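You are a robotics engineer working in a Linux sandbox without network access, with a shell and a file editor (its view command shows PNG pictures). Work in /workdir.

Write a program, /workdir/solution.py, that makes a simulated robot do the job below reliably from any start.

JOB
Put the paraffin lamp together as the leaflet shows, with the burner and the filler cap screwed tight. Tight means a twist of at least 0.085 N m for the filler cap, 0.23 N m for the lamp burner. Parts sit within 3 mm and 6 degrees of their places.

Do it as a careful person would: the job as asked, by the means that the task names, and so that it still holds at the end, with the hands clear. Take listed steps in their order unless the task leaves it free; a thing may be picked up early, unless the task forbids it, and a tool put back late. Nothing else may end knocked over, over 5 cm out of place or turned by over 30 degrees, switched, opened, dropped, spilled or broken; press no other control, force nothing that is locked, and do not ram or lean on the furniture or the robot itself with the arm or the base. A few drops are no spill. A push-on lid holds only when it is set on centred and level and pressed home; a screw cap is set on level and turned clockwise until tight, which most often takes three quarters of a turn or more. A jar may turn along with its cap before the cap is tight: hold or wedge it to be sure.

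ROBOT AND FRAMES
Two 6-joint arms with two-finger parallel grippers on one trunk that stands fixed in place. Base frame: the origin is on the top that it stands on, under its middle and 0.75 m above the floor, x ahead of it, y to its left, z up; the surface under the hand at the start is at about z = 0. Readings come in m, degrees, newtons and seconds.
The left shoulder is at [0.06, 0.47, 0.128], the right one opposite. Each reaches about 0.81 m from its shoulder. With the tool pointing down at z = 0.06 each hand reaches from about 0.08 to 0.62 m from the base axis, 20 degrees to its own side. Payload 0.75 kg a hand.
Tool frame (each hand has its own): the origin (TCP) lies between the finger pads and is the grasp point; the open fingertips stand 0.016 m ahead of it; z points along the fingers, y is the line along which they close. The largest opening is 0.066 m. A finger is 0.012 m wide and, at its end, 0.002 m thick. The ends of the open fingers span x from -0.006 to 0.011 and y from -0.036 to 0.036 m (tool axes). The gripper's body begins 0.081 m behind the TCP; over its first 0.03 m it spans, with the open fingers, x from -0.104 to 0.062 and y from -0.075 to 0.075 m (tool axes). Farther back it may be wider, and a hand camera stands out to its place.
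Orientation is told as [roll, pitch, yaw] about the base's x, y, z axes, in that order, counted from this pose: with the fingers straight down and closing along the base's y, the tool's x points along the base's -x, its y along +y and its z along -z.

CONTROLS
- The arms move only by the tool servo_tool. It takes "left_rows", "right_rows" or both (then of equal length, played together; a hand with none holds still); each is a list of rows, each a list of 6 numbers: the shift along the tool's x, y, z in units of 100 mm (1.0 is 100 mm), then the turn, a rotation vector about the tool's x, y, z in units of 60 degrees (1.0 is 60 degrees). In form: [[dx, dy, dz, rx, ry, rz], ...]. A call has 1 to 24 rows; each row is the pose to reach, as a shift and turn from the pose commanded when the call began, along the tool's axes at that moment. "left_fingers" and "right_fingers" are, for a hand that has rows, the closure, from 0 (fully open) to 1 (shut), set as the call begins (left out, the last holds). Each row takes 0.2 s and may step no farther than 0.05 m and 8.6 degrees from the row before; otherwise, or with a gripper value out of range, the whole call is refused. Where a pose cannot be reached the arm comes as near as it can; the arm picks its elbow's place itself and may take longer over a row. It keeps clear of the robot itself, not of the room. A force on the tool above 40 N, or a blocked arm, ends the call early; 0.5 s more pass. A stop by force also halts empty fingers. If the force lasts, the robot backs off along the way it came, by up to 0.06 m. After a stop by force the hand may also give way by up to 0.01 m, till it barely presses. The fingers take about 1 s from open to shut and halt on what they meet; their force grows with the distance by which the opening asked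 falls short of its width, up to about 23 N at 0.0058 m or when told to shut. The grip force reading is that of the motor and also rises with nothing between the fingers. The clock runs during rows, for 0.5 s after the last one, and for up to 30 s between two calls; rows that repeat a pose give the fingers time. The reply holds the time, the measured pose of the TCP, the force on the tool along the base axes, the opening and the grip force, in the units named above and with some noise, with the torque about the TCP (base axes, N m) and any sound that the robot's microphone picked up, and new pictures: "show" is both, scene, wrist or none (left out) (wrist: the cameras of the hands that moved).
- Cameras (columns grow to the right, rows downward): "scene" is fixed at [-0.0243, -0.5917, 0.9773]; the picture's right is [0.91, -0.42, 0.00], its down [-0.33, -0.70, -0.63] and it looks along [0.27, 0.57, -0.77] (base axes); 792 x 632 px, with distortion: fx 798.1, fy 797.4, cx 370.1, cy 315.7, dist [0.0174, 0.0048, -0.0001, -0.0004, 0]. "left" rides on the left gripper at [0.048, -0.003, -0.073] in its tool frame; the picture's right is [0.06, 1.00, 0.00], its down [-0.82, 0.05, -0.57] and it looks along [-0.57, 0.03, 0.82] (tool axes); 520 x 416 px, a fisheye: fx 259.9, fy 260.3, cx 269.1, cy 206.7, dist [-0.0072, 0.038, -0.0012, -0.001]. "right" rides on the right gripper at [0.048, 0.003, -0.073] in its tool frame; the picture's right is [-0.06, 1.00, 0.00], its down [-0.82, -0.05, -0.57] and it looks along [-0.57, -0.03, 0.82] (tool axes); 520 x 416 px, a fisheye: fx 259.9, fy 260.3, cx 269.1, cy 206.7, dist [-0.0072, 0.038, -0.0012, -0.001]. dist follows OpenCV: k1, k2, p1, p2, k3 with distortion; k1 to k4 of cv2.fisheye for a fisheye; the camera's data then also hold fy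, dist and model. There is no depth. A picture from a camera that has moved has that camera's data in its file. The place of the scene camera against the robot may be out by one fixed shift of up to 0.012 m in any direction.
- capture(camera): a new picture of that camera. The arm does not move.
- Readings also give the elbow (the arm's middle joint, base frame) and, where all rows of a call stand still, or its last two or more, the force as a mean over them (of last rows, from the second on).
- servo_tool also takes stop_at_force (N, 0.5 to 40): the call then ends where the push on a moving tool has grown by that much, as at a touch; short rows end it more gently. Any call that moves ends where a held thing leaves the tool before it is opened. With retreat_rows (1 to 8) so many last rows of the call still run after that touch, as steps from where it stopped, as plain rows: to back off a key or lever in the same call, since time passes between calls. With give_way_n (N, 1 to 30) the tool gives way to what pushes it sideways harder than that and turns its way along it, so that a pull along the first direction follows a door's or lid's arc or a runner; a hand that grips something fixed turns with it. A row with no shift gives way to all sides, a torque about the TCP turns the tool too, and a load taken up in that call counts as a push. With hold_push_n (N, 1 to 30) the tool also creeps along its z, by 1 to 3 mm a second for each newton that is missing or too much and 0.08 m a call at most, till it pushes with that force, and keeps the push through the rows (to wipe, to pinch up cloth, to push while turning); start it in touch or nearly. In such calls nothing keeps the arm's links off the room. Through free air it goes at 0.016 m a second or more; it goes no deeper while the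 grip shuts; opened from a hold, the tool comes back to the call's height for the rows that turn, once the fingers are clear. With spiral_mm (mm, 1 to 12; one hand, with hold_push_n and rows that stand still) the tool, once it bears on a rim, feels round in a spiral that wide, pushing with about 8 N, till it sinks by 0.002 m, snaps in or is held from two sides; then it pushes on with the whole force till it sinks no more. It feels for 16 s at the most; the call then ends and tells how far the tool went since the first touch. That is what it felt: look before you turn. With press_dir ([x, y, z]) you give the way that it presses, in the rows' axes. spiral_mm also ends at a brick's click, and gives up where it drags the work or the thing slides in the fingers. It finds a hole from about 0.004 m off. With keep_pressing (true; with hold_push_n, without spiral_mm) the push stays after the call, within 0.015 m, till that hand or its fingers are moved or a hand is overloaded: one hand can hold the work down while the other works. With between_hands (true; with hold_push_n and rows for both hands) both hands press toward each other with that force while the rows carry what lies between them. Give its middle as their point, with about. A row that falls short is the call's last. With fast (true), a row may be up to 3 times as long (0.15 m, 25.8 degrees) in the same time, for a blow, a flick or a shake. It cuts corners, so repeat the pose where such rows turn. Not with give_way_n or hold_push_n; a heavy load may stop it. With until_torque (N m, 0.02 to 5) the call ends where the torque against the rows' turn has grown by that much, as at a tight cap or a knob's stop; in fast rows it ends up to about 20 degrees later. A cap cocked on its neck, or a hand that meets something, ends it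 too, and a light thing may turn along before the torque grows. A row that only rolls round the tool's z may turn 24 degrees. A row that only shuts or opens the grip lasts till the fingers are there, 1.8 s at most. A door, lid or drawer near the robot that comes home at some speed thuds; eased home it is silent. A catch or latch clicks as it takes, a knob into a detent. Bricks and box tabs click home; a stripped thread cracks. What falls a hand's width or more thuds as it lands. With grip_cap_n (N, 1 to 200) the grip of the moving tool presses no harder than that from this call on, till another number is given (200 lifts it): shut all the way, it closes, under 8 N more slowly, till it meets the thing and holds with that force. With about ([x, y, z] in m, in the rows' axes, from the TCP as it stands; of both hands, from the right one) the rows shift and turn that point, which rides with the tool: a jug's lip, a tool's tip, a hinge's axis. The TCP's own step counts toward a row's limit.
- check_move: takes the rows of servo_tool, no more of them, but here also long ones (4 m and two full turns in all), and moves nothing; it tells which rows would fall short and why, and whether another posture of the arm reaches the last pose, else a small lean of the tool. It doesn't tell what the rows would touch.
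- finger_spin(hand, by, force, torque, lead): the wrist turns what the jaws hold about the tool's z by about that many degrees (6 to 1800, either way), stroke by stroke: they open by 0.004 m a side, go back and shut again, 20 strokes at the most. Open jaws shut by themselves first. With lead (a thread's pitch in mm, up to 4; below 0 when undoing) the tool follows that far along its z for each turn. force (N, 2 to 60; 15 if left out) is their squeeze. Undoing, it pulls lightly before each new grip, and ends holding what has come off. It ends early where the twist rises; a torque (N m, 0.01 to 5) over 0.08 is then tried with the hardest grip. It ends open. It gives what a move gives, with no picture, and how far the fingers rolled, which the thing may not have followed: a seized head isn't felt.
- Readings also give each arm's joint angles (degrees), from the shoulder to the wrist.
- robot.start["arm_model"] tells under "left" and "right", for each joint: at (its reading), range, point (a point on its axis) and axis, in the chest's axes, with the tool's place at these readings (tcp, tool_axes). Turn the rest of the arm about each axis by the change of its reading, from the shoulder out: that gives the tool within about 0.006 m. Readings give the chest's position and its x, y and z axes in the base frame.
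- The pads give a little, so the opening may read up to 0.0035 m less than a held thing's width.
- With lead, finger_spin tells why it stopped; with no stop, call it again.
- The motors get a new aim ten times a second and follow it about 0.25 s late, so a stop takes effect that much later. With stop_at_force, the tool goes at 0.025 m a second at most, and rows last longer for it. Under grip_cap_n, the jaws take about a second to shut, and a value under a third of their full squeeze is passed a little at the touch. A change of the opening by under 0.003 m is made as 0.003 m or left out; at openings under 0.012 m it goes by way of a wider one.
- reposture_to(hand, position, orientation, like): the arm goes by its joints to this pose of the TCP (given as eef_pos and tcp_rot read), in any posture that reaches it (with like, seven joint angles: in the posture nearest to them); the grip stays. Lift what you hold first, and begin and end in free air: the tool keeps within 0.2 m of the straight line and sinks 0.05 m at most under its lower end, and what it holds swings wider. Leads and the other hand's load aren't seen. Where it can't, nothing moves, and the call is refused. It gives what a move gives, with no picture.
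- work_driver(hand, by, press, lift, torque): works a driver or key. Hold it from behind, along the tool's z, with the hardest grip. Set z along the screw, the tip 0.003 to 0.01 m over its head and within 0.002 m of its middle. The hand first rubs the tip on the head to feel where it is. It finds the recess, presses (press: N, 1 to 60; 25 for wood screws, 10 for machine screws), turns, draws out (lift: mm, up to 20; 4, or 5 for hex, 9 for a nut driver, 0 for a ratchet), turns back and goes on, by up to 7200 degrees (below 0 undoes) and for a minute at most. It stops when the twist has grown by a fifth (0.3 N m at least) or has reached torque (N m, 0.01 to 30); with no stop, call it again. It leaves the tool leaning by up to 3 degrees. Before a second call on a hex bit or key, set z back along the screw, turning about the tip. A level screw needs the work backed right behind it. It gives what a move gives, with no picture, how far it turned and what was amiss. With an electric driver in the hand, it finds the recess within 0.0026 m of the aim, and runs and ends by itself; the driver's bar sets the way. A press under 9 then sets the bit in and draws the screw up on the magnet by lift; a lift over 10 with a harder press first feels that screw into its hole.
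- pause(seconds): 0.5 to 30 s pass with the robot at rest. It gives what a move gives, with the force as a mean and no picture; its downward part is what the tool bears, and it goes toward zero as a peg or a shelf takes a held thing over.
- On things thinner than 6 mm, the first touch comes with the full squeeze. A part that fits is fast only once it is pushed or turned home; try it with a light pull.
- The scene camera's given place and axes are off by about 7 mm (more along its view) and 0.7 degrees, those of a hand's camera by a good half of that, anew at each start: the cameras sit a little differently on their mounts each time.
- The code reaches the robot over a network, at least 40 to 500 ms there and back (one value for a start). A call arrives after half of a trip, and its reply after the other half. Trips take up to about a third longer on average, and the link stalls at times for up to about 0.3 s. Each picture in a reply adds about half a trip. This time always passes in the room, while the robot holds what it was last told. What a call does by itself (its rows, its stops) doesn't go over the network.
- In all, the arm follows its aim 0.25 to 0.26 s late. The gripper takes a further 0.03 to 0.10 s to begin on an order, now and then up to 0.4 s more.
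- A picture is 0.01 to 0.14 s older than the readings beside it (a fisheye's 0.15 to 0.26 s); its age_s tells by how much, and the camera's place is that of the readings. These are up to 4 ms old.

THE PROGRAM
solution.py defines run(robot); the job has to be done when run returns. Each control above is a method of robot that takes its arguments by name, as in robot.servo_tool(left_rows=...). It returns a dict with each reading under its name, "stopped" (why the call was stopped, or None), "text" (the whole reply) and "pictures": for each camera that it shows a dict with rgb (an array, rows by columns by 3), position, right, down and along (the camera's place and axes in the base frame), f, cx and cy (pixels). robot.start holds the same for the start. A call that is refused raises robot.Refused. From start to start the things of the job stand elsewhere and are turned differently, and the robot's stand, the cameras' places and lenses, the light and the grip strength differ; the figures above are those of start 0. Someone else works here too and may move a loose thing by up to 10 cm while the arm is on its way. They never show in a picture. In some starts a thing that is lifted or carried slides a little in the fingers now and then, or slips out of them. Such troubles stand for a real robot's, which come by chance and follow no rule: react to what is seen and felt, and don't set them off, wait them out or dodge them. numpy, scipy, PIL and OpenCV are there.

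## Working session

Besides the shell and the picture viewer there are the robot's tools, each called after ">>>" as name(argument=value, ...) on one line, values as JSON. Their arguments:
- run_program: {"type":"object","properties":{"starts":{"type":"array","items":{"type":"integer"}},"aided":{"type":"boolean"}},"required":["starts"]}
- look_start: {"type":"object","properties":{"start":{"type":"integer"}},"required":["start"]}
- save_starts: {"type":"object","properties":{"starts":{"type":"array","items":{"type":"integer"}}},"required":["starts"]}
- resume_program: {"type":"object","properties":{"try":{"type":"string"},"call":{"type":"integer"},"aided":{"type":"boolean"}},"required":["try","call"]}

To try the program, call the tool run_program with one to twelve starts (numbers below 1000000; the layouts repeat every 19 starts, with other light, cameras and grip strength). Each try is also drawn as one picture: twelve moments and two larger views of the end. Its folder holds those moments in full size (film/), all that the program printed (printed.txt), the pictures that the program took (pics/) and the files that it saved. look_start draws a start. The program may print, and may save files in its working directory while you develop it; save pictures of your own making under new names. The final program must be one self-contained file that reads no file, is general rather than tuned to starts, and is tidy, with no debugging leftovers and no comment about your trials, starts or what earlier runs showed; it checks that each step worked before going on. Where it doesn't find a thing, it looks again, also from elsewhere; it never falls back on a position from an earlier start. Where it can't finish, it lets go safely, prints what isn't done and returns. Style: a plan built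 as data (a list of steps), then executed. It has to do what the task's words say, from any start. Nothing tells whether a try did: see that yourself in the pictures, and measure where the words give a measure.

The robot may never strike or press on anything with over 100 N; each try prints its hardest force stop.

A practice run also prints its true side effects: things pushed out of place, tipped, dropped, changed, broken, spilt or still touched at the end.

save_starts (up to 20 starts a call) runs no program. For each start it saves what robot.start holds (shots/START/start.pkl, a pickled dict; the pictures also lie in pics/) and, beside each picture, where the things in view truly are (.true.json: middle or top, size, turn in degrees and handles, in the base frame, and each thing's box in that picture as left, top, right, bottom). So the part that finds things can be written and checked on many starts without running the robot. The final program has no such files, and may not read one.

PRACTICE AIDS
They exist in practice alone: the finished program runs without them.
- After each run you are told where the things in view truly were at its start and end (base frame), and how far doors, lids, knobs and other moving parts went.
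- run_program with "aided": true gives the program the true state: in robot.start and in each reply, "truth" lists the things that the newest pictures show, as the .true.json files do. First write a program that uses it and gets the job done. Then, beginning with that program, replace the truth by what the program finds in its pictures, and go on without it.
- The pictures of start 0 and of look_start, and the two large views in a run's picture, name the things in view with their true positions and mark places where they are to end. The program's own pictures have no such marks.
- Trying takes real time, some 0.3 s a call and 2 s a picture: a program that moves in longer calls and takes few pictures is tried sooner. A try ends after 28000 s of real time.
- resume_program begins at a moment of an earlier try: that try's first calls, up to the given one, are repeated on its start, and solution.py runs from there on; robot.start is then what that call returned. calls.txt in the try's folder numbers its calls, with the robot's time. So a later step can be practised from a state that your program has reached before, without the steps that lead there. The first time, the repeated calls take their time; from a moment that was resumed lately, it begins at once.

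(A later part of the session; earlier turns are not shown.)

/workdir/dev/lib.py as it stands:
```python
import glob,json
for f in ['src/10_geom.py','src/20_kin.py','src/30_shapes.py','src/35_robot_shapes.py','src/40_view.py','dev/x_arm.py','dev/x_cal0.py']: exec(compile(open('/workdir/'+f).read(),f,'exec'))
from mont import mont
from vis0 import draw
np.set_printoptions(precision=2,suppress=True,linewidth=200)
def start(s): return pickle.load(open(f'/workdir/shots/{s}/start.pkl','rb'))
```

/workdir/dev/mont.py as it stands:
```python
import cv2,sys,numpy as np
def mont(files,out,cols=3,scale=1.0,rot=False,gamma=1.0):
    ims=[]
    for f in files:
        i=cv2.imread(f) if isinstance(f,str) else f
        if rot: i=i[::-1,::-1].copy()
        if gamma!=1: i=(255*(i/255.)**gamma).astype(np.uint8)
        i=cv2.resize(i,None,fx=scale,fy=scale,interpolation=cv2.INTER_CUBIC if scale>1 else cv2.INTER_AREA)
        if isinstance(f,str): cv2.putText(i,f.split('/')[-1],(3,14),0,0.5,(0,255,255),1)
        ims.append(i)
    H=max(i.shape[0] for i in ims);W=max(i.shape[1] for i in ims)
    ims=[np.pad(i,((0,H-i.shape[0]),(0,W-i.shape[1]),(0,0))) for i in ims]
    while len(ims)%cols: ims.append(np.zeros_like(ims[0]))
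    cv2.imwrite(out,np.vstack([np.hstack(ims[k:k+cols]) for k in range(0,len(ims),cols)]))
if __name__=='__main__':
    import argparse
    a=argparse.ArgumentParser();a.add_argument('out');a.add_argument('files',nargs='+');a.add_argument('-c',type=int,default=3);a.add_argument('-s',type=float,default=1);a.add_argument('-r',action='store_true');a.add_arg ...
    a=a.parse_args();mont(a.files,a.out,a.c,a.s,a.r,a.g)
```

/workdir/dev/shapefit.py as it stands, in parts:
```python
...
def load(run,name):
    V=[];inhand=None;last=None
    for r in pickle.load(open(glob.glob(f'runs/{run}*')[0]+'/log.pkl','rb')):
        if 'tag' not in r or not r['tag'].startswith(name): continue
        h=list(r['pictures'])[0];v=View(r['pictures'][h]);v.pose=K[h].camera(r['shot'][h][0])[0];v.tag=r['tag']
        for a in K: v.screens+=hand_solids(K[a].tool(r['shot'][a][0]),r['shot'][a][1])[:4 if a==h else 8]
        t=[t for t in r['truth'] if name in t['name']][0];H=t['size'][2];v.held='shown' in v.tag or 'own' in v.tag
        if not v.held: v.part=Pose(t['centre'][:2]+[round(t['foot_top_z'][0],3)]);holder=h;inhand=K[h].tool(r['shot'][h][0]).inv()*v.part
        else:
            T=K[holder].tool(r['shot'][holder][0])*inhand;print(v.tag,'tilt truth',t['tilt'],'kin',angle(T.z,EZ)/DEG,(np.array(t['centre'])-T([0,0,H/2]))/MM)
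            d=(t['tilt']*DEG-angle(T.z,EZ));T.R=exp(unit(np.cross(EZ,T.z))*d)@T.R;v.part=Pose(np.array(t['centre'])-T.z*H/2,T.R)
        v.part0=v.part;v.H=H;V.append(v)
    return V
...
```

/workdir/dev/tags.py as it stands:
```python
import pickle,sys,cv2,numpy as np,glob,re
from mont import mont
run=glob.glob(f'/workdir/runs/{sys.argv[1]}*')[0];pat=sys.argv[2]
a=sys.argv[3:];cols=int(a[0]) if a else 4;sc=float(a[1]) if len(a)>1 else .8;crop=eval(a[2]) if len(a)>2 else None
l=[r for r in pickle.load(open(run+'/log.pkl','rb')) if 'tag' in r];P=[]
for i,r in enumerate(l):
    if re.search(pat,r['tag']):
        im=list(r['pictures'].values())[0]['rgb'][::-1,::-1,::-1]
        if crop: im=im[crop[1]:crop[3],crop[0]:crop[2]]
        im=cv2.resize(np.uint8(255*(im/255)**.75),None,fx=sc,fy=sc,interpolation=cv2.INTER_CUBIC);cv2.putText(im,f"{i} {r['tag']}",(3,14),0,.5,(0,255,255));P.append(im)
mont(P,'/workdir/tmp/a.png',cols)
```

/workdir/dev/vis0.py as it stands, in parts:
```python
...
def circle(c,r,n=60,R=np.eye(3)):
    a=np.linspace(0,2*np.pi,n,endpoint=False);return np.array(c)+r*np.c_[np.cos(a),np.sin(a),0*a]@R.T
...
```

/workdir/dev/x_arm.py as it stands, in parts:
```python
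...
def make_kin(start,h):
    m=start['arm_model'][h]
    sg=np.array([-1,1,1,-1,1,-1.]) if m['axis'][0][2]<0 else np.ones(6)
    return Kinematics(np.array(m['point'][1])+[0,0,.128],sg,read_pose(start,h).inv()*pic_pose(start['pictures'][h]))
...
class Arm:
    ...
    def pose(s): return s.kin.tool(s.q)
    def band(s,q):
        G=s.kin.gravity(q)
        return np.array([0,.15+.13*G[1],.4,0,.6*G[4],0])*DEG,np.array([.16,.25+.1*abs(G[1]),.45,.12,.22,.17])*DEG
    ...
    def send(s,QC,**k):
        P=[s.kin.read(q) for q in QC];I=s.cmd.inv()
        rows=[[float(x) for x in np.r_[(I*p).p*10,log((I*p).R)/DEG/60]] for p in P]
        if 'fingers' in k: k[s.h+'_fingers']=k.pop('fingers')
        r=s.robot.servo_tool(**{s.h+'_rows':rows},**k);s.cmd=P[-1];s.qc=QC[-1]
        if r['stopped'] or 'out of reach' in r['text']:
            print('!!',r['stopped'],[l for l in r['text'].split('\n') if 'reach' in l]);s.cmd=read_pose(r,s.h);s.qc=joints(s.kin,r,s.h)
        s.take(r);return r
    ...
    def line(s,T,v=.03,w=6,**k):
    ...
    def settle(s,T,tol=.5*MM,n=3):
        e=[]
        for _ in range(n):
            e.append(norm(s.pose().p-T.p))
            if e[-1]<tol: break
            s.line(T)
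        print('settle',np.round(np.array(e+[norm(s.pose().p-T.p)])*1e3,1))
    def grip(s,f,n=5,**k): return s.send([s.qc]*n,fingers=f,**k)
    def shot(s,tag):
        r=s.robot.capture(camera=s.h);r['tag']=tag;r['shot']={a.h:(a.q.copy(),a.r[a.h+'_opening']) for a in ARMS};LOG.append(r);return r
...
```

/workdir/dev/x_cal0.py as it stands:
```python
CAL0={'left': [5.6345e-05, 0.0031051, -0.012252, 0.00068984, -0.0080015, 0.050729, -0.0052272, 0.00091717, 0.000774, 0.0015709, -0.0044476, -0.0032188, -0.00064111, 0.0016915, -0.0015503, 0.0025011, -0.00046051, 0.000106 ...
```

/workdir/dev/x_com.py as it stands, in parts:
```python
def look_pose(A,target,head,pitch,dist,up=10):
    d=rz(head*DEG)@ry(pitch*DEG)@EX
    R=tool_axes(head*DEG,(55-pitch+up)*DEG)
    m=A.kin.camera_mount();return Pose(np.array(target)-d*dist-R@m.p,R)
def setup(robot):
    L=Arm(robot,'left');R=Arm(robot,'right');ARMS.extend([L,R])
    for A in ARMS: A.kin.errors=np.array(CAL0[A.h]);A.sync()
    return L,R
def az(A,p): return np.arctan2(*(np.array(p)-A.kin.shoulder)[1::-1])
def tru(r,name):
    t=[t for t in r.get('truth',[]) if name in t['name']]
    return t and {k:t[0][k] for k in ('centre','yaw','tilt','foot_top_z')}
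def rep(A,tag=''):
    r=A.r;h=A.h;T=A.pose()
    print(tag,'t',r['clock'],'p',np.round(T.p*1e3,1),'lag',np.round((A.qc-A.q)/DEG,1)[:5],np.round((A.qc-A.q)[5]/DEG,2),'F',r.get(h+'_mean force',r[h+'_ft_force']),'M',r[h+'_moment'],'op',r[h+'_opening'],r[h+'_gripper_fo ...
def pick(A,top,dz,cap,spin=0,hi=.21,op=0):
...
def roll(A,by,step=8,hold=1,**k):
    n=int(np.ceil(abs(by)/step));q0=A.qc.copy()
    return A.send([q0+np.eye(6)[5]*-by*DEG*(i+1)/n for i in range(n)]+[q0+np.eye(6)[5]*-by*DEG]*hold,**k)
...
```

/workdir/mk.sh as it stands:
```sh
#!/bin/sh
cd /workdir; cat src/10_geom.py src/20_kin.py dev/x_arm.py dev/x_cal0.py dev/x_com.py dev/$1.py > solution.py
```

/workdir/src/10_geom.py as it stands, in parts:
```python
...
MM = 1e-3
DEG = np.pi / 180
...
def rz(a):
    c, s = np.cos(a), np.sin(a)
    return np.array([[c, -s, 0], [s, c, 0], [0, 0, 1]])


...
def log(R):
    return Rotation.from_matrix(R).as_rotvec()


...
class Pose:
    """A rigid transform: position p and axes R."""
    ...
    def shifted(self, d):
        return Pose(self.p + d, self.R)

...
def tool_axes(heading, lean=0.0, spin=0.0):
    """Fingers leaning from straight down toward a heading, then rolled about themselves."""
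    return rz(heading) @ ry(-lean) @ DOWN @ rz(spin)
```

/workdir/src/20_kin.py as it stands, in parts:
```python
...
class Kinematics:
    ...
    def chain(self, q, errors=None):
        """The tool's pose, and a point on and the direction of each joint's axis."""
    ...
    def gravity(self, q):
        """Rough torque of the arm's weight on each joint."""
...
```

```bash
cd /workdir && cut -c1-200 runs/012_start0/printed.txt | grep -v settle | head -10; tail -2 runs/012_start0/calls.txt; cd dev; python3 tags.py 012 'relay|over|dz-25|dz-48|dz-60' 3 1.1
```

```text
gripped t 388.8 p [ 271.7 -122.7   66. ] lag [-0.1 -0.3 -0.7  0.3  0.2] -0.34 F [-3.12, -4.49, 0.36] M [-0.1, 0.0, -0.03] op 0.0577 18.0 j6 -2.3  []
{'centre': [0.206, -0.035, 0.037], 'yaw': -68.0, 'tilt': 0, 'foot_top_z': [0.012, 0.062]}
infeasible left [ 0.206 -0.035  0.25 ]
gripped t 425.4 p [206.3 -34.3  65.5] lag [-0.1 -0.6  0.2  0.1 -0.3] 0.01 F [1.96, -7.69, 10.31] M [0.24, 0.11, 0.04] op 0.0574 18.0 j6 -3.7  []
infeasible left [ 0.206 -0.035  0.25 ]
over t 438.5 p [290.1  88.6 235.2] lag [-0.1 -0.5 -0.7  0.1  0.3] -0.12 F [-6.7, 8.8, -6.7] M [-0.16, -0.2, 0.02] op 0.0571 17.3 j6 -4.8  []
{'centre': [0.29, 0.087, 0.206], 'yaw': -54.0, 'tilt': 0, 'foot_top_z': [0.181, 0.232]} {'centre': [0.29, 0.089, 0.095], 'yaw': -91.0, 'tilt': 0, 'foot_top_z': [0.012, 0.177]}
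dz-5 t 440.7 p [289.5  90.2 225.7] lag [-0.1 -2.2 -0.2  0.  -0.1] 0.0 F [6.92, -11.49, 3.71] M [0.23, 0.11, -0.02] op 0.0571 17.6 j6 -4.5  []
{'centre': [0.29, 0.088, 0.197], 'yaw': -54.0, 'tilt': 0, 'foot_top_z': [0.172, 0.222]}
dz-15 t 442.8 p [289.8  90.1 216.6] lag [ 0.3 -2.4  0.2 -0.2 -0.5] -0.12 F [7.18, -10.63, 3.51] M [0.25, 0.08, 0.01] op 0.0571 18.1 j6 -4.8  []
303 455.8 s servo_tool
304 456.0 s capture
```

View /workdir/tmp/a.png

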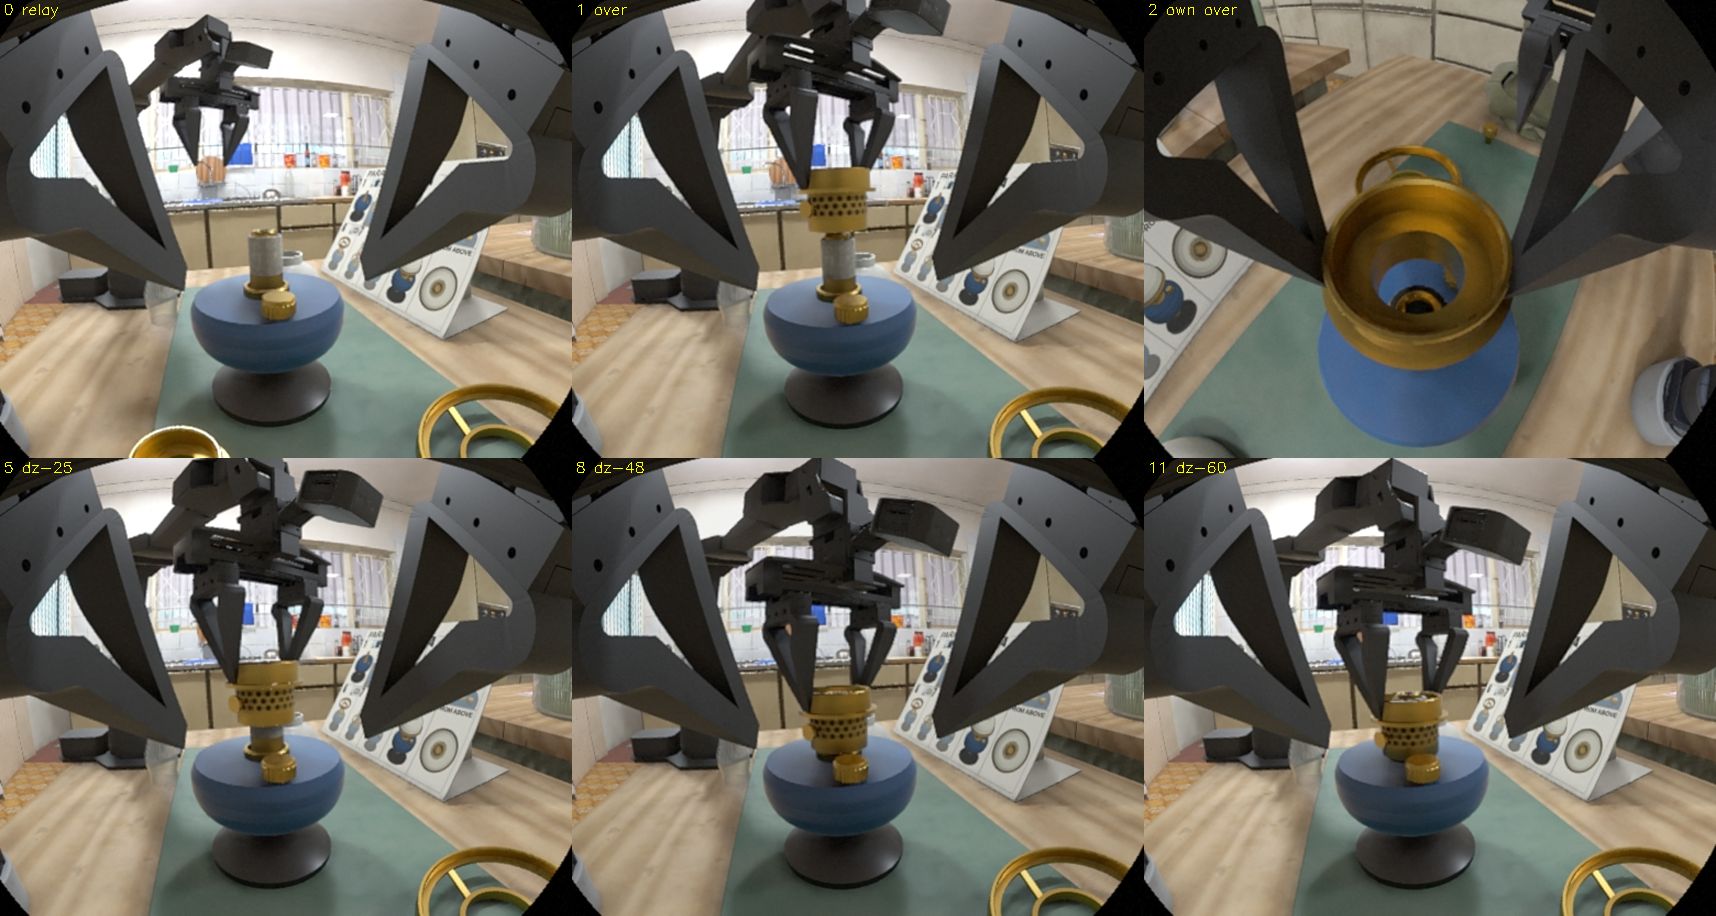

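```bash
cd /workdir && cat > dev/x3.py <<'EOF'
def go(robot):
    L,R=setup(robot)
    F=np.array([.29,.089,.177]);rep(L,'begin')
    for i in range(3):
        if i:
            L.grip(0,4);T=Pose(F+[0,0,.001],tool_axes(-60*DEG,0,0));L.line(T);roll(L,-150,20);T=Pose(T.p,tool_axes(90*DEG,0,0));L.settle(T,n=2)
            L.grip(1,6,grip_cap_n=200);rep(L,'grip')
        for j in range(5 if i==0 else 10):
            roll(L,30,hold=2);rep(L,'  roll')
            lag=abs(L.qc-L.q)[5]/DEG
            if j%2==0 or lag>.7: r=R.shot('spin');print(tru(r,'burner'),tru(r,'font'))
            if tru(r,'font')['yaw']<-100 or lag>1.6: return
EOF
./mk.sh x3
```

```text
(no output)
```

>>> resume_program(try="012_start0", call=304, aided=true)

```text
start 0: the program ran to its end; ended at 495 s after 27 calls; force stops 0; side effects: ww lamp burner is still touched; picture: runs/013_start0/film.png
truly, at the start (base frame, m): round wick middle [0.223, 0.332, 0.039], turned 4.0 degrees; flame spreader middle [0.381, -0.257, 0.03], turned 115.0 degrees; shade ring middle [0.426, -0.089, 0.026], turned 64.0 degrees; lamp chimney middle [0.145, 0.314, 0.067], turned -162.0 degrees; opal lamp shade middle [0.38, 0.36, 0.052], turned -90.0 degrees; filler cap middle [0.224, 0.424, 0.019], turned 106.0 degrees; lamp burner middle [0.252, -0.054, 0.037], turned -79.0 degrees; khaki shorts middle [0.341, -0.424, 0.034], its own corners (two of the hem, then the upper outer ends) [[0.351, -0.378, 0.001], [0.222, -0.387, 0.001], [0.223, -0.491, 0.006], [0.371, -0.517, 0.002]], the middle of its top edge [0.265, -0.444, 0.001], 18% lying open; lamp font middle [0.29, 0.09, 0.095], turned -90.0 degrees; lamp board middle [0.32, 0.09, 0.012], turned -90.0 degrees; paraffin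 lamp leaflet middle [0.621, 0.318, 0.133], turned -87.0 degrees
truly, at the end (base frame, m): round wick middle [0.29, 0.088, 0.147], turned -55.0 degrees; flame spreader middle [0.381, -0.257, 0.03], turned 115.0 degrees; shade ring middle [0.426, -0.089, 0.026], turned 64.0 degrees; lamp chimney middle [0.145, 0.314, 0.067], turned -162.0 degrees; opal lamp shade middle [0.38, 0.36, 0.052], turned -90.0 degrees; filler cap middle [0.256, 0.049, 0.128], turned -144.0 degrees; lamp burner middle [0.29, 0.088, 0.148], turned 19.0 degrees; lamp font middle [0.29, 0.089, 0.095], turned -131.0 degrees; lamp board middle [0.32, 0.09, 0.012], turned -90.0 degrees; khaki shorts middle [0.341, -0.424, 0.034], its own corners (two of the hem, then the upper outer ends) [[0.351, -0.378, 0.001], [0.222, -0.387, 0.001], [0.223, -0.491, 0.006], [0.371, -0.517, 0.002]], the middle of its top edge [0.265, -0.444, 0.001], 18% lying open; paraffin lamp leaflet middle [0.621, 0.318, 0.133], turned -87.0 degrees
149], 'yaw': -84.0, 'tilt': 0, 'foot_top_z': [0.124, 0.174]} {'centre': [0.29, 0.089, 0.095], 'yaw': -91.0, 'tilt': 0, 'foot_top_z': [0.012, 0.177]}
  roll t 464.0 p [290.   90.2 177.4] lag [ 0.1 -0.  -0.   0.   0.2] -0.51 F [4.19, -5.0, 9.24] M [0.46, 0.71, 0.08] op 0.0571 17.8 j6 -64.2  []
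  roll t 465.8 p [290.5  90.  177.4] lag [ 0.1 -0.1  0.  -0.   0.2] -0.25 F [2.72, -3.7, 5.92] M [0.38, 0.4, 0.07] op 0.0571 18.0 j6 -94.5  []
{'centre': [0.289, 0.09, 0.149], 'yaw': -144.0, 'tilt': 0, 'foot_top_z': [0.124, 0.174]} {'centre': [0.29, 0.089, 0.095], 'yaw': -91.0, 'tilt': 0, 'foot_top_z': [0.012, 0.177]}
  roll t 467.9 p [290.4  89.4 177.2] lag [ 0.  -0.1 -0.   0.1  0.4] -0.46 F [0.78, -1.78, 3.32] M [0.03, -0.19, 0.06] op 0.0571 17.8 j6 -124.3  []
  roll t 469.8 p [290.2  88.8 176.9] lag [ 0.  -0.2  0.   0.   0.5] -0.38 F [3.54, -7.24, 7.19] M [0.52, 0.04, 0.07] op 0.0571 17.9 j6 -154.4  []
{'centre': [0.29, 0.09, 0.148], 'yaw': 156.0, 'tilt': 0, 'foot_top_z': [0.123, 0.173]} {'centre': [0.29, 0.089, 0.095], 'yaw': -91.0, 'tilt': 0, 'foot_top_z': [0.012, 0.177]}
settle [1.6 1.3 0.5]
grip t 485.3 p [289.4  89.1 178.2] lag [ 0.1 -2.1 -1.  -0.1  0.3] 0.06 F [0.39, 0.1, -4.12] M [-0.13, 0.1, 0.03] op 0.0568 22.7 j6 145.3  []
  roll t 487.2 p [289.3  89.2 178.1] lag [ 0.1 -2.  -1.  -0.2  0.3] -0.41 F [0.03, 0.42, -5.95] M [-0.05, 0.03, 0.06] op 0.0568 22.8 j6 115.7  []
{'centre': [0.29, 0.09, 0.148], 'yaw': 139.0, 'tilt': 0, 'foot_top_z': [0.123, 0.173]} {'centre': [0.29, 0.089, 0.095], 'yaw': -94.0, 'tilt': 0, 'foot_top_z': [0.012, 0.177]}
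  roll t 489.2 p [289.4  89.3 178. ] lag [ 0.1 -2.  -1.1 -0.1  0.4] -0.15 F [-0.13, 0.3, -6.53] M [-0.11, -0.05, 0.08] op 0.0568 23.7 j6 85.5  []
  roll t 491.1 p [289.6  89.3 177.8] lag [ 0.1 -2.1 -1.   0.   0.3] -0.56 F [-0.85, 1.93, -9.11] M [-0.31, -0.08, 0.09] op 0.0568 23.2 j6 55.9  []
{'centre': [0.291, 0.089, 0.148], 'yaw': 79.0, 'tilt': 0, 'foot_top_z': [0.123, 0.173]} {'centre': [0.29, 0.089, 0.095], 'yaw': -98.0, 'tilt': 0, 'foot_top_z': [0.012, 0.177]}
  roll t 493.1 p [289.7  89.3 177.8] lag [ 0.1 -2.  -1.1 -0.   0.4] -0.23 F [-1.7, 1.83, -9.54] M [-0.26, -0.09, 0.11] op 0.0568 23.2 j6 25.6  []
  roll t 495.0 p [289.3  89.2 177.7] lag [ 0.1 -2.1 -1.  -0.1  0.3] -0.47 F [-1.6, 2.58, -8.87] M [-0.2, -0.09, 0.08] op 0.0568 22.9 j6 -4.2  []
{'centre': [0.29, 0.088, 0.148], 'yaw': 19.0, 'tilt': 0, 'foot_top_z': [0.123, 0.173]} {'centre': [0.29, 0.089, 0.095], 'yaw': -131.0, 'tilt': 0, 'foot_top_z': [0.012, 0.177]}
```

```bash
cd /workdir && cut -c1-200 runs/013_start0/printed.txt | grep -v settle | head -18; tail -2 runs/013_start0/calls.txt
```

```text
begin t 459.2 p [289.1  90.2 177.9] lag [ 0. -0.  0.  0. -0.] 0.0 F [-0.3, 1.9, 8.3] M [-0.27, 0.04, -0.01] op 0.0571 17.8 j6 -4.7  []
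  roll t 461.9 p [289.7  90.3 177.6] lag [ 0.1 -0.  -0.   0.   0.1] -0.45 F [1.32, -0.66, 5.54] M [0.04, 0.52, 0.1] op 0.0571 17.8 j6 -34.3  []
{'centre': [0.289, 0.089, 0.149], 'yaw': -84.0, 'tilt': 0, 'foot_top_z': [0.124, 0.174]} {'centre': [0.29, 0.089, 0.095], 'yaw': -91.0, 'tilt': 0, 'foot_top_z': [0.012, 0.177]}
  roll t 464.0 p [290.   90.2 177.4] lag [ 0.1 -0.  -0.   0.   0.2] -0.51 F [4.19, -5.0, 9.24] M [0.46, 0.71, 0.08] op 0.0571 17.8 j6 -64.2  []
  roll t 465.8 p [290.5  90.  177.4] lag [ 0.1 -0.1  0.  -0.   0.2] -0.25 F [2.72, -3.7, 5.92] M [0.38, 0.4, 0.07] op 0.0571 18.0 j6 -94.5  []
{'centre': [0.289, 0.09, 0.149], 'yaw': -144.0, 'tilt': 0, 'foot_top_z': [0.124, 0.174]} {'centre': [0.29, 0.089, 0.095], 'yaw': -91.0, 'tilt': 0, 'foot_top_z': [0.012, 0.177]}
  roll t 467.9 p [290.4  89.4 177.2] lag [ 0.  -0.1 -0.   0.1  0.4] -0.46 F [0.78, -1.78, 3.32] M [0.03, -0.19, 0.06] op 0.0571 17.8 j6 -124.3  []
  roll t 469.8 p [290.2  88.8 176.9] lag [ 0.  -0.2  0.   0.   0.5] -0.38 F [3.54, -7.24, 7.19] M [0.52, 0.04, 0.07] op 0.0571 17.9 j6 -154.4  []
{'centre': [0.29, 0.09, 0.148], 'yaw': 156.0, 'tilt': 0, 'foot_top_z': [0.123, 0.173]} {'centre': [0.29, 0.089, 0.095], 'yaw': -91.0, 'tilt': 0, 'foot_top_z': [0.012, 0.177]}
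grip t 485.3 p [289.4  89.1 178.2] lag [ 0.1 -2.1 -1.  -0.1  0.3] 0.06 F [0.39, 0.1, -4.12] M [-0.13, 0.1, 0.03] op 0.0568 22.7 j6 145.3  []
  roll t 487.2 p [289.3  89.2 178.1] lag [ 0.1 -2.  -1.  -0.2  0.3] -0.41 F [0.03, 0.42, -5.95] M [-0.05, 0.03, 0.06] op 0.0568 22.8 j6 115.7  []
{'centre': [0.29, 0.09, 0.148], 'yaw': 139.0, 'tilt': 0, 'foot_top_z': [0.123, 0.173]} {'centre': [0.29, 0.089, 0.095], 'yaw': -94.0, 'tilt': 0, 'foot_top_z': [0.012, 0.177]}
  roll t 489.2 p [289.4  89.3 178. ] lag [ 0.1 -2.  -1.1 -0.1  0.4] -0.15 F [-0.13, 0.3, -6.53] M [-0.11, -0.05, 0.08] op 0.0568 23.7 j6 85.5  []
  roll t 491.1 p [289.6  89.3 177.8] lag [ 0.1 -2.1 -1.   0.   0.3] -0.56 F [-0.85, 1.93, -9.11] M [-0.31, -0.08, 0.09] op 0.0568 23.2 j6 55.9  []
{'centre': [0.291, 0.089, 0.148], 'yaw': 79.0, 'tilt': 0, 'foot_top_z': [0.123, 0.173]} {'centre': [0.29, 0.089, 0.095], 'yaw': -98.0, 'tilt': 0, 'foot_top_z': [0.012, 0.177]}
  roll t 493.1 p [289.7  89.3 177.8] lag [ 0.1 -2.  -1.1 -0.   0.4] -0.23 F [-1.7, 1.83, -9.54] M [-0.26, -0.09, 0.11] op 0.0568 23.2 j6 25.6  []
  roll t 495.0 p [289.3  89.2 177.7] lag [ 0.1 -2.1 -1.  -0.1  0.3] -0.47 F [-1.6, 2.58, -8.87] M [-0.2, -0.09, 0.08] op 0.0568 22.9 j6 -4.2  []
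{'centre': [0.29, 0.088, 0.148], 'yaw': 19.0, 'tilt': 0, 'foot_top_z': [0.123, 0.173]} {'centre': [0.29, 0.089, 0.095], 'yaw': -131.0, 'tilt': 0, 'foot_top_z': [0.012, 0.177]}
330 495.0 s servo_tool
331 495.1 s capture
```

```bash
cd /workdir && cat dev/plot.py && cat > dev/t12.py <<'EOF'
from lib import *
from plot import *
K={h:make_kin(start(0),h) for h in ('left','right')}
D=[]
for run in ('004','005','006','007','009','010','011','012','013'):
    for r in pickle.load(open(glob.glob(f'runs/{run}*')[0]+'/log.pkl','rb')):
        if 'cmd' not in r or len(r['cmd'])!=3 or np.shape(r['cmd'][1])!=(6,) or np.shape(r['cmd'][2])!=(6,) or r['stopped']: continue
        h,qc,q=r['cmd']
        if h!='left' or np.abs(qc-q).max()>5*DEG: continue
        T,at,ax=K[h].chain(q);F=np.array(r.get(h+'_mean force',r[h+'_ft_force']));M=np.array(r[h+'_moment'])
        tau=(np.cross(ax,T.p-at)@F+ax@M)
        D.append(np.r_[(qc-q)/DEG,tau,K[h].gravity(q),int(run)])
D=np.array(D);print(D.shape);np.save('tmp/D12.npy',D)
ims=[]
for j in range(6):
    x=D[:,j];y=D[:,6+j];im=np.full((400,500,3),255,np.uint8)
    sx=max(np.abs(x).max(),.1);sy=np.abs(y).max()
    cv2.line(im,(250,0),(250,400),(200,200,200));cv2.line(im,(0,200),(500,200),(200,200,200))
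    for a,b,g in zip(x,y,D[:,12+min(j,2) if j else 13]): 
        u=np.clip(g/np.abs(D[:,12+min(j,2) if j else 13]).max(),0,1);cv2.circle(im,(int(250+240*a/sx),int(200-190*b/sy)),2,(int(255*(1-u)),0,int(255*u)),-1)
    cv2.putText(im,'j%d x+-%.2f deg y+-%.2f Nm'%(j+1,sx,sy),(3,14),0,.5,(0,0,0));ims.append(im)
mont(ims,'tmp/a.png',3)
EOF
python3 dev/t12.py
```

```text
import numpy as np,cv2
COL=[(255,0,0),(0,0,255),(0,150,0),(200,0,200),(0,150,200),(0,0,0)]
def panel(series,w=520,h=260,title='',dots=False):
    im=np.full((h,w,3),255,np.uint8)
    S=[(np.arange(len(s)),np.array(s)) if not isinstance(s,tuple) else s for s in series]
    X=np.concatenate([s[0] for s in S]);Y=np.concatenate([s[1] for s in S])
    x0,x1,y0,y1=np.nanmin(X),np.nanmax(X)+1e-9,np.nanmin(Y),np.nanmax(Y)+1e-9
    f=lambda x,y:np.c_[45+(x-x0)/(x1-x0)*(w-55),h-18-(y-y0)/(y1-y0)*(h-36)].astype(np.int32)
    for y in np.linspace(y0,y1,5):
        p=f(np.array([x0,x1]),np.array([y,y]));cv2.line(im,tuple(p[0]),tuple(p[1]),(220,220,220));cv2.putText(im,'%.3g'%y,(0,p[0,1]+3),0,.35,(0,0,0))
    for x in np.linspace(x0,x1,5):
        p=f(np.array([x]),np.array([y0]));cv2.putText(im,'%.3g'%x,(p[0,0]-15,h-4),0,.35,(0,0,0))
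    for s,c in zip(S,COL):
        p=f(*s)
        if dots:
            for a in p: cv2.circle(im,tuple(a),2,c,-1)
        else: cv2.polylines(im,[p],False,c,1,cv2.LINE_AA)
    cv2.putText(im,title,(50,12),0,.45,(0,0,0));return im
(372, 19)
```

View /workdir/tmp/a.png

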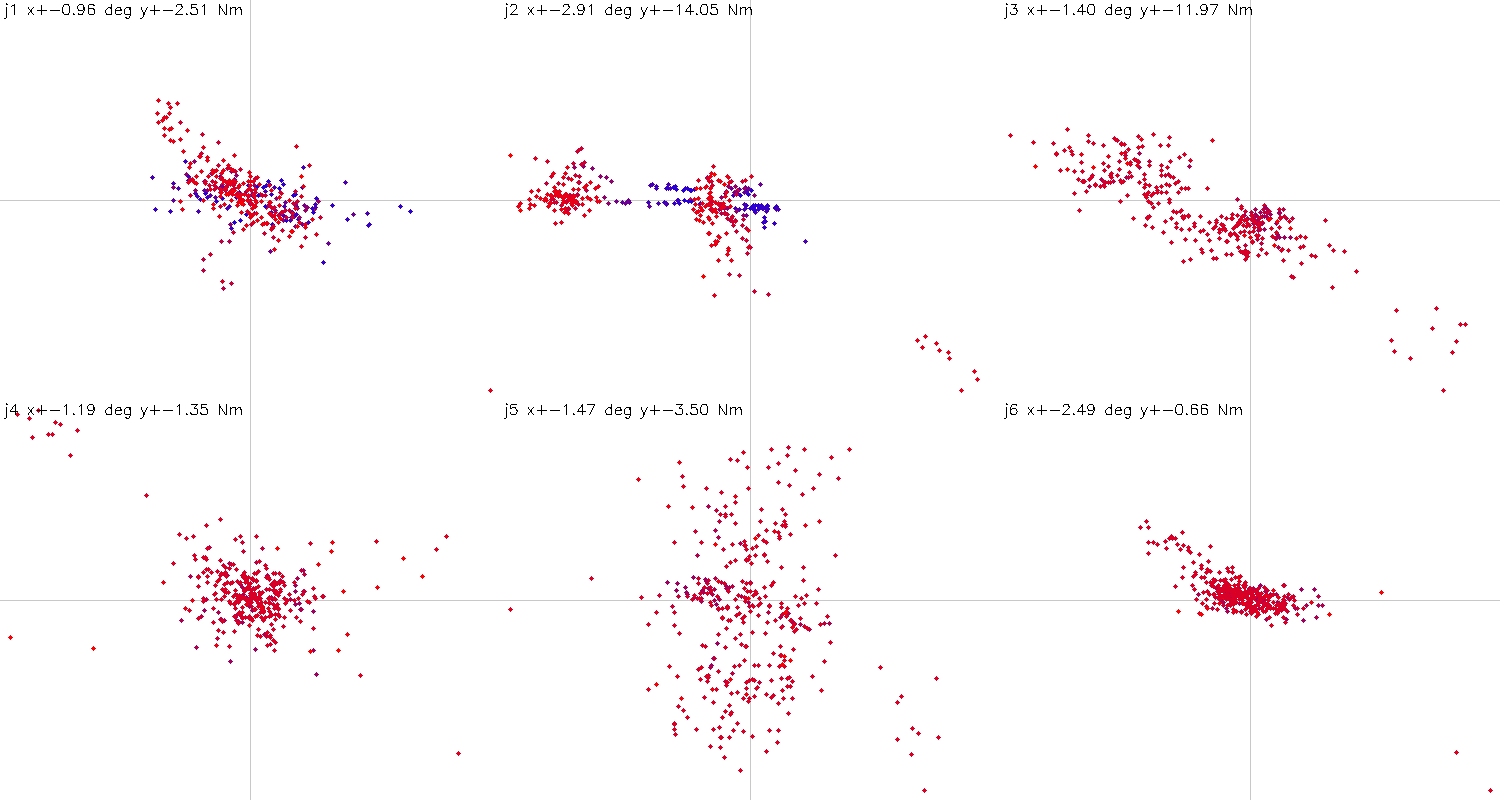

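```bash
cd /workdir && cat >> dev/x_com.py <<'EOF'
KJ=np.array([2.5,4,5.5,1.2,2,.25])/DEG
def push(A,F,n=4,q=None):
    q=A.q if q is None else q
    T,at,ax=A.kin.chain(q);tau=np.cross(ax,T.p-at)@np.array([0,0,-F]);b,d=A.band(q)
    qc=q-b-A.bias+tau/KJ+d*np.clip(tau/.5,-1,1);qc[5]=A.qc[5];q0=A.qc.copy()
    return A.send([q0+(qc-q0)*min(1,(i+1)/n) for i in range(n+2)])
EOF
cat > dev/x3.py <<'EOF'
def go(robot):
    L,R=setup(robot)
    F=np.array([.29,.089,.177]);rep(L,'begin')
    for i in range(2):
        L.grip(0,4);T=Pose(F+[0,0,.001],tool_axes(-60*DEG,0,0));L.line(T);roll(L,-150,20);T=Pose(T.p+[0,0,-.002],tool_axes(90*DEG,0,0));L.settle(T,n=2)
        L.grip(1,6,grip_cap_n=200);rep(L,'grip');push(L,12);rep(L,'push')
        for j in range(30):
            roll(L,10,hold=2);rep(L,'  roll')
            lag=abs(L.qc-L.q)[5]/DEG
            if j%2==0 or lag>.7: r=R.shot('spin');print(tru(r,'burner'),tru(r,'font')['yaw'])
            if tru(r,'font')['yaw']<-150 or lag>2.2: return
EOF
./mk.sh x3
```

```text
(no output)
```

>>> resume_program(try="013_start0", call=331, aided=true)

```text
start 0: the program ran to its end; ended at 609 s after 99 calls; force stops 0; side effects: ww lamp burner is still touched; picture: runs/014_start0/film.png
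truly, at the start (base frame, m): round wick middle [0.223, 0.332, 0.039], turned 4.0 degrees; flame spreader middle [0.381, -0.257, 0.03], turned 115.0 degrees; shade ring middle [0.426, -0.089, 0.026], turned 64.0 degrees; lamp chimney middle [0.145, 0.314, 0.067], turned -162.0 degrees; opal lamp shade middle [0.38, 0.36, 0.052], turned -90.0 degrees; filler cap middle [0.224, 0.424, 0.019], turned 106.0 degrees; lamp burner middle [0.252, -0.054, 0.037], turned -79.0 degrees; khaki shorts middle [0.341, -0.424, 0.034], its own corners (two of the hem, then the upper outer ends) [[0.351, -0.378, 0.001], [0.222, -0.387, 0.001], [0.223, -0.491, 0.006], [0.371, -0.517, 0.002]], the middle of its top edge [0.265, -0.444, 0.001], 18% lying open; lamp font middle [0.29, 0.09, 0.095], turned -90.0 degrees; lamp board middle [0.32, 0.09, 0.012], turned -90.0 degrees; paraffin lamp leaflet middle [0.621, 0.318, 0.133], turned -87.0 degrees
truly, at the end (base frame, m): round wick middle [0.29, 0.088, 0.147], turned -56.0 degrees; flame spreader middle [0.381, -0.257, 0.03], turned 115.0 degrees; shade ring middle [0.426, -0.089, 0.026], turned 64.0 degrees; lamp chimney middle [0.145, 0.314, 0.067], turned -162.0 degrees; opal lamp shade middle [0.38, 0.36, 0.052], turned -90.0 degrees; filler cap middle [0.255, 0.05, 0.128], turned -145.0 degrees; lamp burner middle [0.289, 0.089, 0.145], turned -94.0 degrees; lamp font middle [0.29, 0.089, 0.095], turned -131.0 degrees; lamp board middle [0.32, 0.09, 0.012], turned -90.0 degrees; khaki shorts middle [0.341, -0.424, 0.034], its own corners (two of the hem, then the upper outer ends) [[0.351, -0.378, 0.001], [0.222, -0.387, 0.001], [0.223, -0.491, 0.006], [0.371, -0.517, 0.002]], the middle of its top edge [0.265, -0.444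, 0.001], 18% lying open; paraffin lamp leaflet middle [0.621, 0.318, 0.133], turned -87.0 degrees
 t 591.7 p [289.4  89.1 174.2] lag [0.  1.3 0.5 0.1 0.4] -0.5 F [-0.07, -0.05, 16.08] M [-0.12, -0.18, 0.06] op 0.0571 22.7 j6 35.6  []
{'centre': [0.29, 0.088, 0.146], 'yaw': 11.0, 'tilt': 0, 'foot_top_z': [0.121, 0.171]} -131.0
  roll t 593.4 p [289.4  89.1 174.2] lag [-0.   1.3  0.6  0.2  0.3] -0.45 F [-0.16, -0.76, 16.11] M [0.0, -0.23, 0.08] op 0.0571 22.3 j6 25.6  []
  roll t 594.8 p [289.4  89.1 174.1] lag [-0.   1.3  0.5  0.2  0.4] -0.35 F [0.56, -1.09, 16.38] M [0.11, -0.27, 0.08] op 0.0571 22.1 j6 15.5  []
{'centre': [0.289, 0.088, 0.146], 'yaw': -9.0, 'tilt': 0, 'foot_top_z': [0.121, 0.171]} -131.0
  roll t 596.5 p [289.4  89.1 174. ] lag [-0.   1.2  0.6  0.3  0.3] -0.39 F [1.12, -2.3, 17.06] M [0.18, -0.32, 0.11] op 0.0571 22.4 j6 5.5  []
  roll t 597.9 p [289.4  89.1 174. ] lag [-0.   1.2  0.6  0.3  0.2] -0.39 F [1.9, -5.43, 20.39] M [0.55, -0.44, 0.07] op 0.0571 22.5 j6 -4.5  []
{'centre': [0.289, 0.088, 0.146], 'yaw': -29.0, 'tilt': 0, 'foot_top_z': [0.12, 0.171]} -131.0
  roll t 599.6 p [289.3  89.1 173.9] lag [-0.1  1.2  0.6  0.3  0.3] -0.34 F [-0.01, -1.83, 15.46] M [-0.15, -0.48, 0.09] op 0.0571 22.8 j6 -14.5  []
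  roll t 601.0 p [289.3  89.1 173.9] lag [-0.1  1.2  0.6  0.3  0.3] -0.33 F [0.5, -3.86, 17.73] M [0.31, -0.84, 0.07] op 0.0568 22.7 j6 -24.5  []
{'centre': [0.289, 0.089, 0.145], 'yaw': -49.0, 'tilt': 0, 'foot_top_z': [0.12, 0.171]} -131.0
  roll t 602.7 p [289.3  89.  173.9] lag [-0.1  1.2  0.6  0.4  0.3] -0.46 F [0.3, -3.26, 17.77] M [0.09, -0.79, 0.05] op 0.0568 22.2 j6 -34.4  []
  roll t 604.2 p [289.3  89.1 173.9] lag [-0.1  1.2  0.6  0.4  0.3] -0.68 F [0.96, -3.09, 18.24] M [0.04, -0.83, 0.11] op 0.0568 22.1 j6 -44.2  []
{'centre': [0.289, 0.089, 0.145], 'yaw': -69.0, 'tilt': 0, 'foot_top_z': [0.12, 0.17]} -131.0
  roll t 605.8 p [289.3  89.1 173.9] lag [-0.1  1.2  0.6  0.4  0.3] -1.46 F [0.41, -2.83, 17.62] M [-0.09, -0.86, 0.29] op 0.0568 22.8 j6 -53.4  []
{'centre': [0.289, 0.089, 0.145], 'yaw': -78.0, 'tilt': 0, 'foot_top_z': [0.12, 0.17]} -131.0
  roll t 607.5 p [289.3  89.1 173.9] lag [-0.1  1.2  0.6  0.3  0.3] -1.94 F [-0.27, -2.6, 17.66] M [-0.22, -0.79, 0.45] op 0.0568 22.7 j6 -62.9  []
{'centre': [0.289, 0.089, 0.145], 'yaw': -87.0, 'tilt': 0, 'foot_top_z': [0.12, 0.17]} -131.0
  roll t 609.1 p [289.8  89.7 174.1] lag [0.  1.2 0.6 0.3 0.2] -2.92 F [-1.28, -0.84, 19.23] M [-0.38, -0.75, 0.75] op 0.0568 22.1 j6 -72.0  []
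{'centre': [0.289, 0.089, 0.145], 'yaw': -94.0, 'tilt': 0, 'foot_top_z': [0.12, 0.17]} -131.0
```

```bash
cd /workdir && cut -c1-200 runs/014_start0/printed.txt | grep -v settle | head -8; tail -2 runs/014_start0/calls.txt
```

```text
begin t 498.4 p [289.   89.2 177.8] lag [-0.  -0.1  0.1  0.  -0.1] 0.08 F [0.3, 0.7, 7.1] M [-0.01, 0.11, 0.0] op 0.0568 23.0 j6 -4.3  []
grip t 509.0 p [289.4  88.4 176.4] lag [ 0.   0.  -0.6 -0.   0.1] -0.06 F [-4.37, 7.06, 1.44] M [-0.02, -0.2, 0.01] op 0.0577 22.5 j6 145.5  []
push t 510.8 p [289.4  88.4 176.4] lag [0.  1.5 0.7 0.1 0. ] 0.04 F [-0.37, 0.07, 19.81] M [-0.04, -0.24, 0.04] op 0.0577 22.9 j6 145.4  []
  roll t 512.3 p [289.3  88.4 176.3] lag [0.  1.5 0.7 0.1 0. ] -0.28 F [-1.04, 0.7, 19.56] M [-0.17, -0.28, 0.03] op 0.0577 22.6 j6 135.8  []
{'centre': [0.29, 0.088, 0.148], 'yaw': 11.0, 'tilt': 0, 'foot_top_z': [0.123, 0.173]} -131.0
  roll t 513.9 p [289.2  88.4 176.2] lag [-0.   1.4  0.7  0.1  0. ] -0.39 F [1.8, -3.43, 22.34] M [-0.06, -0.27, 0.07] op 0.0577 23.2 j6 125.9  []
  roll t 515.4 p [289.2  88.4 176.2] lag [-0.   1.5  0.7  0.1  0. ] -0.62 F [-1.73, 2.39, 16.57] M [-0.41, -0.58, 0.11] op 0.0577 23.1 j6 116.1  []
{'centre': [0.29, 0.088, 0.148], 'yaw': -9.0, 'tilt': 0, 'foot_top_z': [0.123, 0.173]} -131.0
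429 609.1 s servo_tool
430 609.3 s capture
```

```bash
cd /workdir && cat >> dev/x_com.py <<'EOF'
TIP=np.array([2.7,0,13])*MM
def at_tip(p,R): return Pose(np.array(p)-R@TIP,R)
def lpick(A,p,R,cap,op=0,up=.12):
    G=at_tip(p,R);A.line(G.shifted([0,0,up]),fingers=op);P=G.shifted(-G.z*.03);A.line(P);A.settle(P)
    A.line(G,v=.008,learn=False);A.settle(G);A.shot('around')
    A.grip(1,8,grip_cap_n=cap);rep(A,'gripped');T=A.pose()
    A.line(G.shifted([0,0,.03]),v=.01);A.shot('lifted');A.line(G.shifted([0,0,up]));return T
def lower(A,B,T,name,dzs):
    A.line(T.shifted([0,0,.015]));A.line(T.shifted([0,0,.004]),v=.01);A.settle(T.shifted([0,0,.004]));rep(A,'over');r=B.shot(name+' over');print(tru(r,name));A.shot(name+' own')
    for dz in dzs:
        A.line(T.shifted([0,0,dz*MM]),v=.003,learn=False,hold=2);rep(A,'dz%d'%dz);r=B.shot(name+' dz%d'%dz);print(tru(r,name))
EOF
cat > dev/x3.py <<'EOF'
def go(robot):
    L,R=setup(robot)
    F=np.array([.29,.089,.177]);rep(L,'begin')
    L.grip(0,4);T=L.pose();L.line(T.shifted([0,0,.07]),v=.01);L.line(Pose([.25,.28,.27],tool_axes(-50*DEG,30*DEG)));L.line(look_pose(L,F,-65,8,.22,0))
    R.line(Pose([.3,-.25,.2],tool_axes(40*DEG,35*DEG)))
    p=np.array([.381,-.257,.012+.028]);lpick(R,p,tool_axes(az(R,p),35*DEG),12,op=.3)
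    T=at_tip(F+[0,0,.028],tool_axes(az(R,F),35*DEG));R.line(T.shifted([0,-.1,.03]))
    lower(R,L,T,'spreader',(-3,-10,-18,-22,-25))
    R.grip(.4,4);R.line(R.pose().shifted([0,-.02,.04]),v=.01);r=L.shot('spreader done');print(tru(r,'spreader'))
    R.line(Pose([.36,-.15,.2],tool_axes(45*DEG,30*DEG)))
    c=np.array([.426,-.089,.012]);a=az(R,c)-90*DEG;p=c+rz(a)@[.068,0,.0215]
    lpick(R,p,tool_axes(a+90*DEG,35*DEG),200,op=.65,up=.1)
    a=az(R,F)-90*DEG;T=at_tip([.29,.089,.170]+rz(a)@[.068,0,.0215],tool_axes(a+90*DEG,35*DEG));R.line(Pose(R.pose().p*[1,1,0]+[0,0,.24],R.pose().R));R.line(T.shifted([0,0,.04]))
    r=L.shot('ring high');print(tru(r,'ring'))
EOF
./mk.sh x3
```

```text
(no output)
```

>>> resume_program(try="014_start0", call=430, aided=true)

```text
start 0: the program ran to its end; ended at 693 s after 60 calls; force stops 0; side effects: ww lamp carrier is still touched; picture: runs/015_start0/film.png
truly, at the start (base frame, m): round wick middle [0.223, 0.332, 0.039], turned 4.0 degrees; flame spreader middle [0.381, -0.257, 0.03], turned 115.0 degrees; shade ring middle [0.426, -0.089, 0.026], turned 64.0 degrees; lamp chimney middle [0.145, 0.314, 0.067], turned -162.0 degrees; opal lamp shade middle [0.38, 0.36, 0.052], turned -90.0 degrees; filler cap middle [0.224, 0.424, 0.019], turned 106.0 degrees; lamp burner middle [0.252, -0.054, 0.037], turned -79.0 degrees; khaki shorts middle [0.341, -0.424, 0.034], its own corners (two of the hem, then the upper outer ends) [[0.351, -0.378, 0.001], [0.222, -0.387, 0.001], [0.223, -0.491, 0.006], [0.371, -0.517, 0.002]], the middle of its top edge [0.265, -0.444, 0.001], 18% lying open; lamp font middle [0.29, 0.09, 0.095], turned -90.0 degrees; lamp board middle [0.32, 0.09, 0.012], turned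 -90.0 degrees; paraffin lamp leaflet middle [0.621, 0.318, 0.133], turned -87.0 degrees
truly, at the end (base frame, m): round wick middle [0.289, 0.089, 0.147], turned -56.0 degrees; flame spreader middle [0.29, 0.09, 0.175], turned 147.0 degrees; shade ring middle [0.294, 0.081, 0.222], turned 77.0 degrees; lamp chimney middle [0.145, 0.314, 0.067], turned -162.0 degrees; opal lamp shade middle [0.38, 0.36, 0.052], turned -90.0 degrees; filler cap middle [0.255, 0.05, 0.128], turned -145.0 degrees; lamp burner middle [0.289, 0.089, 0.145], turned -95.0 degrees; lamp font middle [0.29, 0.089, 0.095], turned -131.0 degrees; lamp board middle [0.32, 0.09, 0.012], turned -90.0 degrees; paraffin lamp leaflet middle [0.621, 0.318, 0.133], turned -87.0 degrees
begin t 612.5 p [289.7  89.9 174. ] lag [-0. -0.  0.  0. -0.] 0.1 F [-1.2, 1.3, 7.6] M [-0.16, -0.27, 0.06] op 0.0568 21.5 j6 -72.3  []
settle [2.  1.6 0.7 1. ]
settle [2.  0.7 0.2 0.2]
gripped t 640.7 p [ 377.4 -260.5   51.9] lag [-0.1 -0.1 -0.1  0.4 -0.1] -0.63 F [-1.28, 0.01, 3.22] M [0.05, -0.14, 0.0] op 0.0229 10.6 j6 -1.9  []
settle [3.5 2.1 0.4 0.4]
over t 653.3 p [288.1  84.4 221.4] lag [-0.2 -2.5  0.5  0.5 -0.8] -0.59 F [5.3, 14.0, 4.3] M [-0.17, 0.07, -0.02] op 0.0229 10.3 j6 -2.2  []
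{'centre': [0.29, 0.088, 0.194], 'yaw': 147.0, 'tilt': 0, 'foot_top_z': [0.177, 0.212]}
dz-3 t 655.3 p [288.1  84.6 213.8] lag [-0.2 -2.5  0.4  0.4 -0.6] -0.52 F [5.12, 14.43, 3.97] M [-0.16, 0.09, -0.04] op 0.0229 10.4 j6 -2.4  []
{'centre': [0.29, 0.089, 0.187], 'yaw': 147.0, 'tilt': 0, 'foot_top_z': [0.169, 0.205]}
dz-10 t 657.2 p [287.7  84.3 206.5] lag [-0.3 -2.4  0.2  0.5 -0.5] -0.69 F [5.37, 14.83, 3.87] M [-0.15, 0.06, -0.01] op 0.0229 10.5 j6 -2.2  []
{'centre': [0.29, 0.088, 0.18], 'yaw': 147.0, 'tilt': 0, 'foot_top_z': [0.162, 0.197]}
dz-18 t 659.0 p [288.3  85.7 200.7] lag [-0.2 -0.1  0.2  0.3  0.1] -0.53 F [1.88, 6.52, 12.76] M [-0.2, 0.11, -0.02] op 0.0229 10.1 j6 -2.4  []
{'centre': [0.29, 0.09, 0.175], 'yaw': 147.0, 'tilt': 0, 'foot_top_z': [0.157, 0.192]}
dz-22 t 660.7 p [288.3  85.8 200. ] lag [-0.2  0.1  0.4 -0.1  0.4] -0.38 F [1.84, 7.08, 12.55] M [-0.13, 0.13, 0.0] op 0.0229 10.0 j6 -2.5  []
{'centre': [0.29, 0.09, 0.175], 'yaw': 147.0, 'tilt': 0, 'foot_top_z': [0.157, 0.192]}
dz-25 t 662.6 p [288.4  86.2 197.7] lag [-0.1  0.3 -0.  -0.3  1.1] 0.12 F [3.1, 10.82, 14.93] M [-0.18, 0.03, 0.02] op 0.0229 10.5 j6 -2.7  []
{'centre': [0.29, 0.09, 0.175], 'yaw': 147.0, 'tilt': 0, 'foot_top_z': [0.157, 0.192]}
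!! None ["right hand out of reach, approached as far as the arm can: row 1 (row 1: the arm can't take that pose from this posture; short by 0.0 m and 3.0 degrees)"]
{'centre': [0.29, 0.09, 0.175], 'yaw': 147.0, 'tilt': 0, 'foot_top_z': [0.157, 0.192]}
settle [8.4 6.9 5.6 4.7]
settle [10.1  9.2  8.2  6. ]
gripped t 683.9 p [ 473.5 -136.3   47.7] lag [ 0.5 -1.3 -1.2 -5.7  3.2] 5.31 F [-1.31, -0.48, 2.98] M [0.19, -0.25, -0.08] op 0.0075 22.4 j6 -27.9  []
{'centre': [0.294, 0.081, 0.222], 'yaw': 77.0, 'tilt': 3, 'foot_top_z': [0.203, 0.241]}
```

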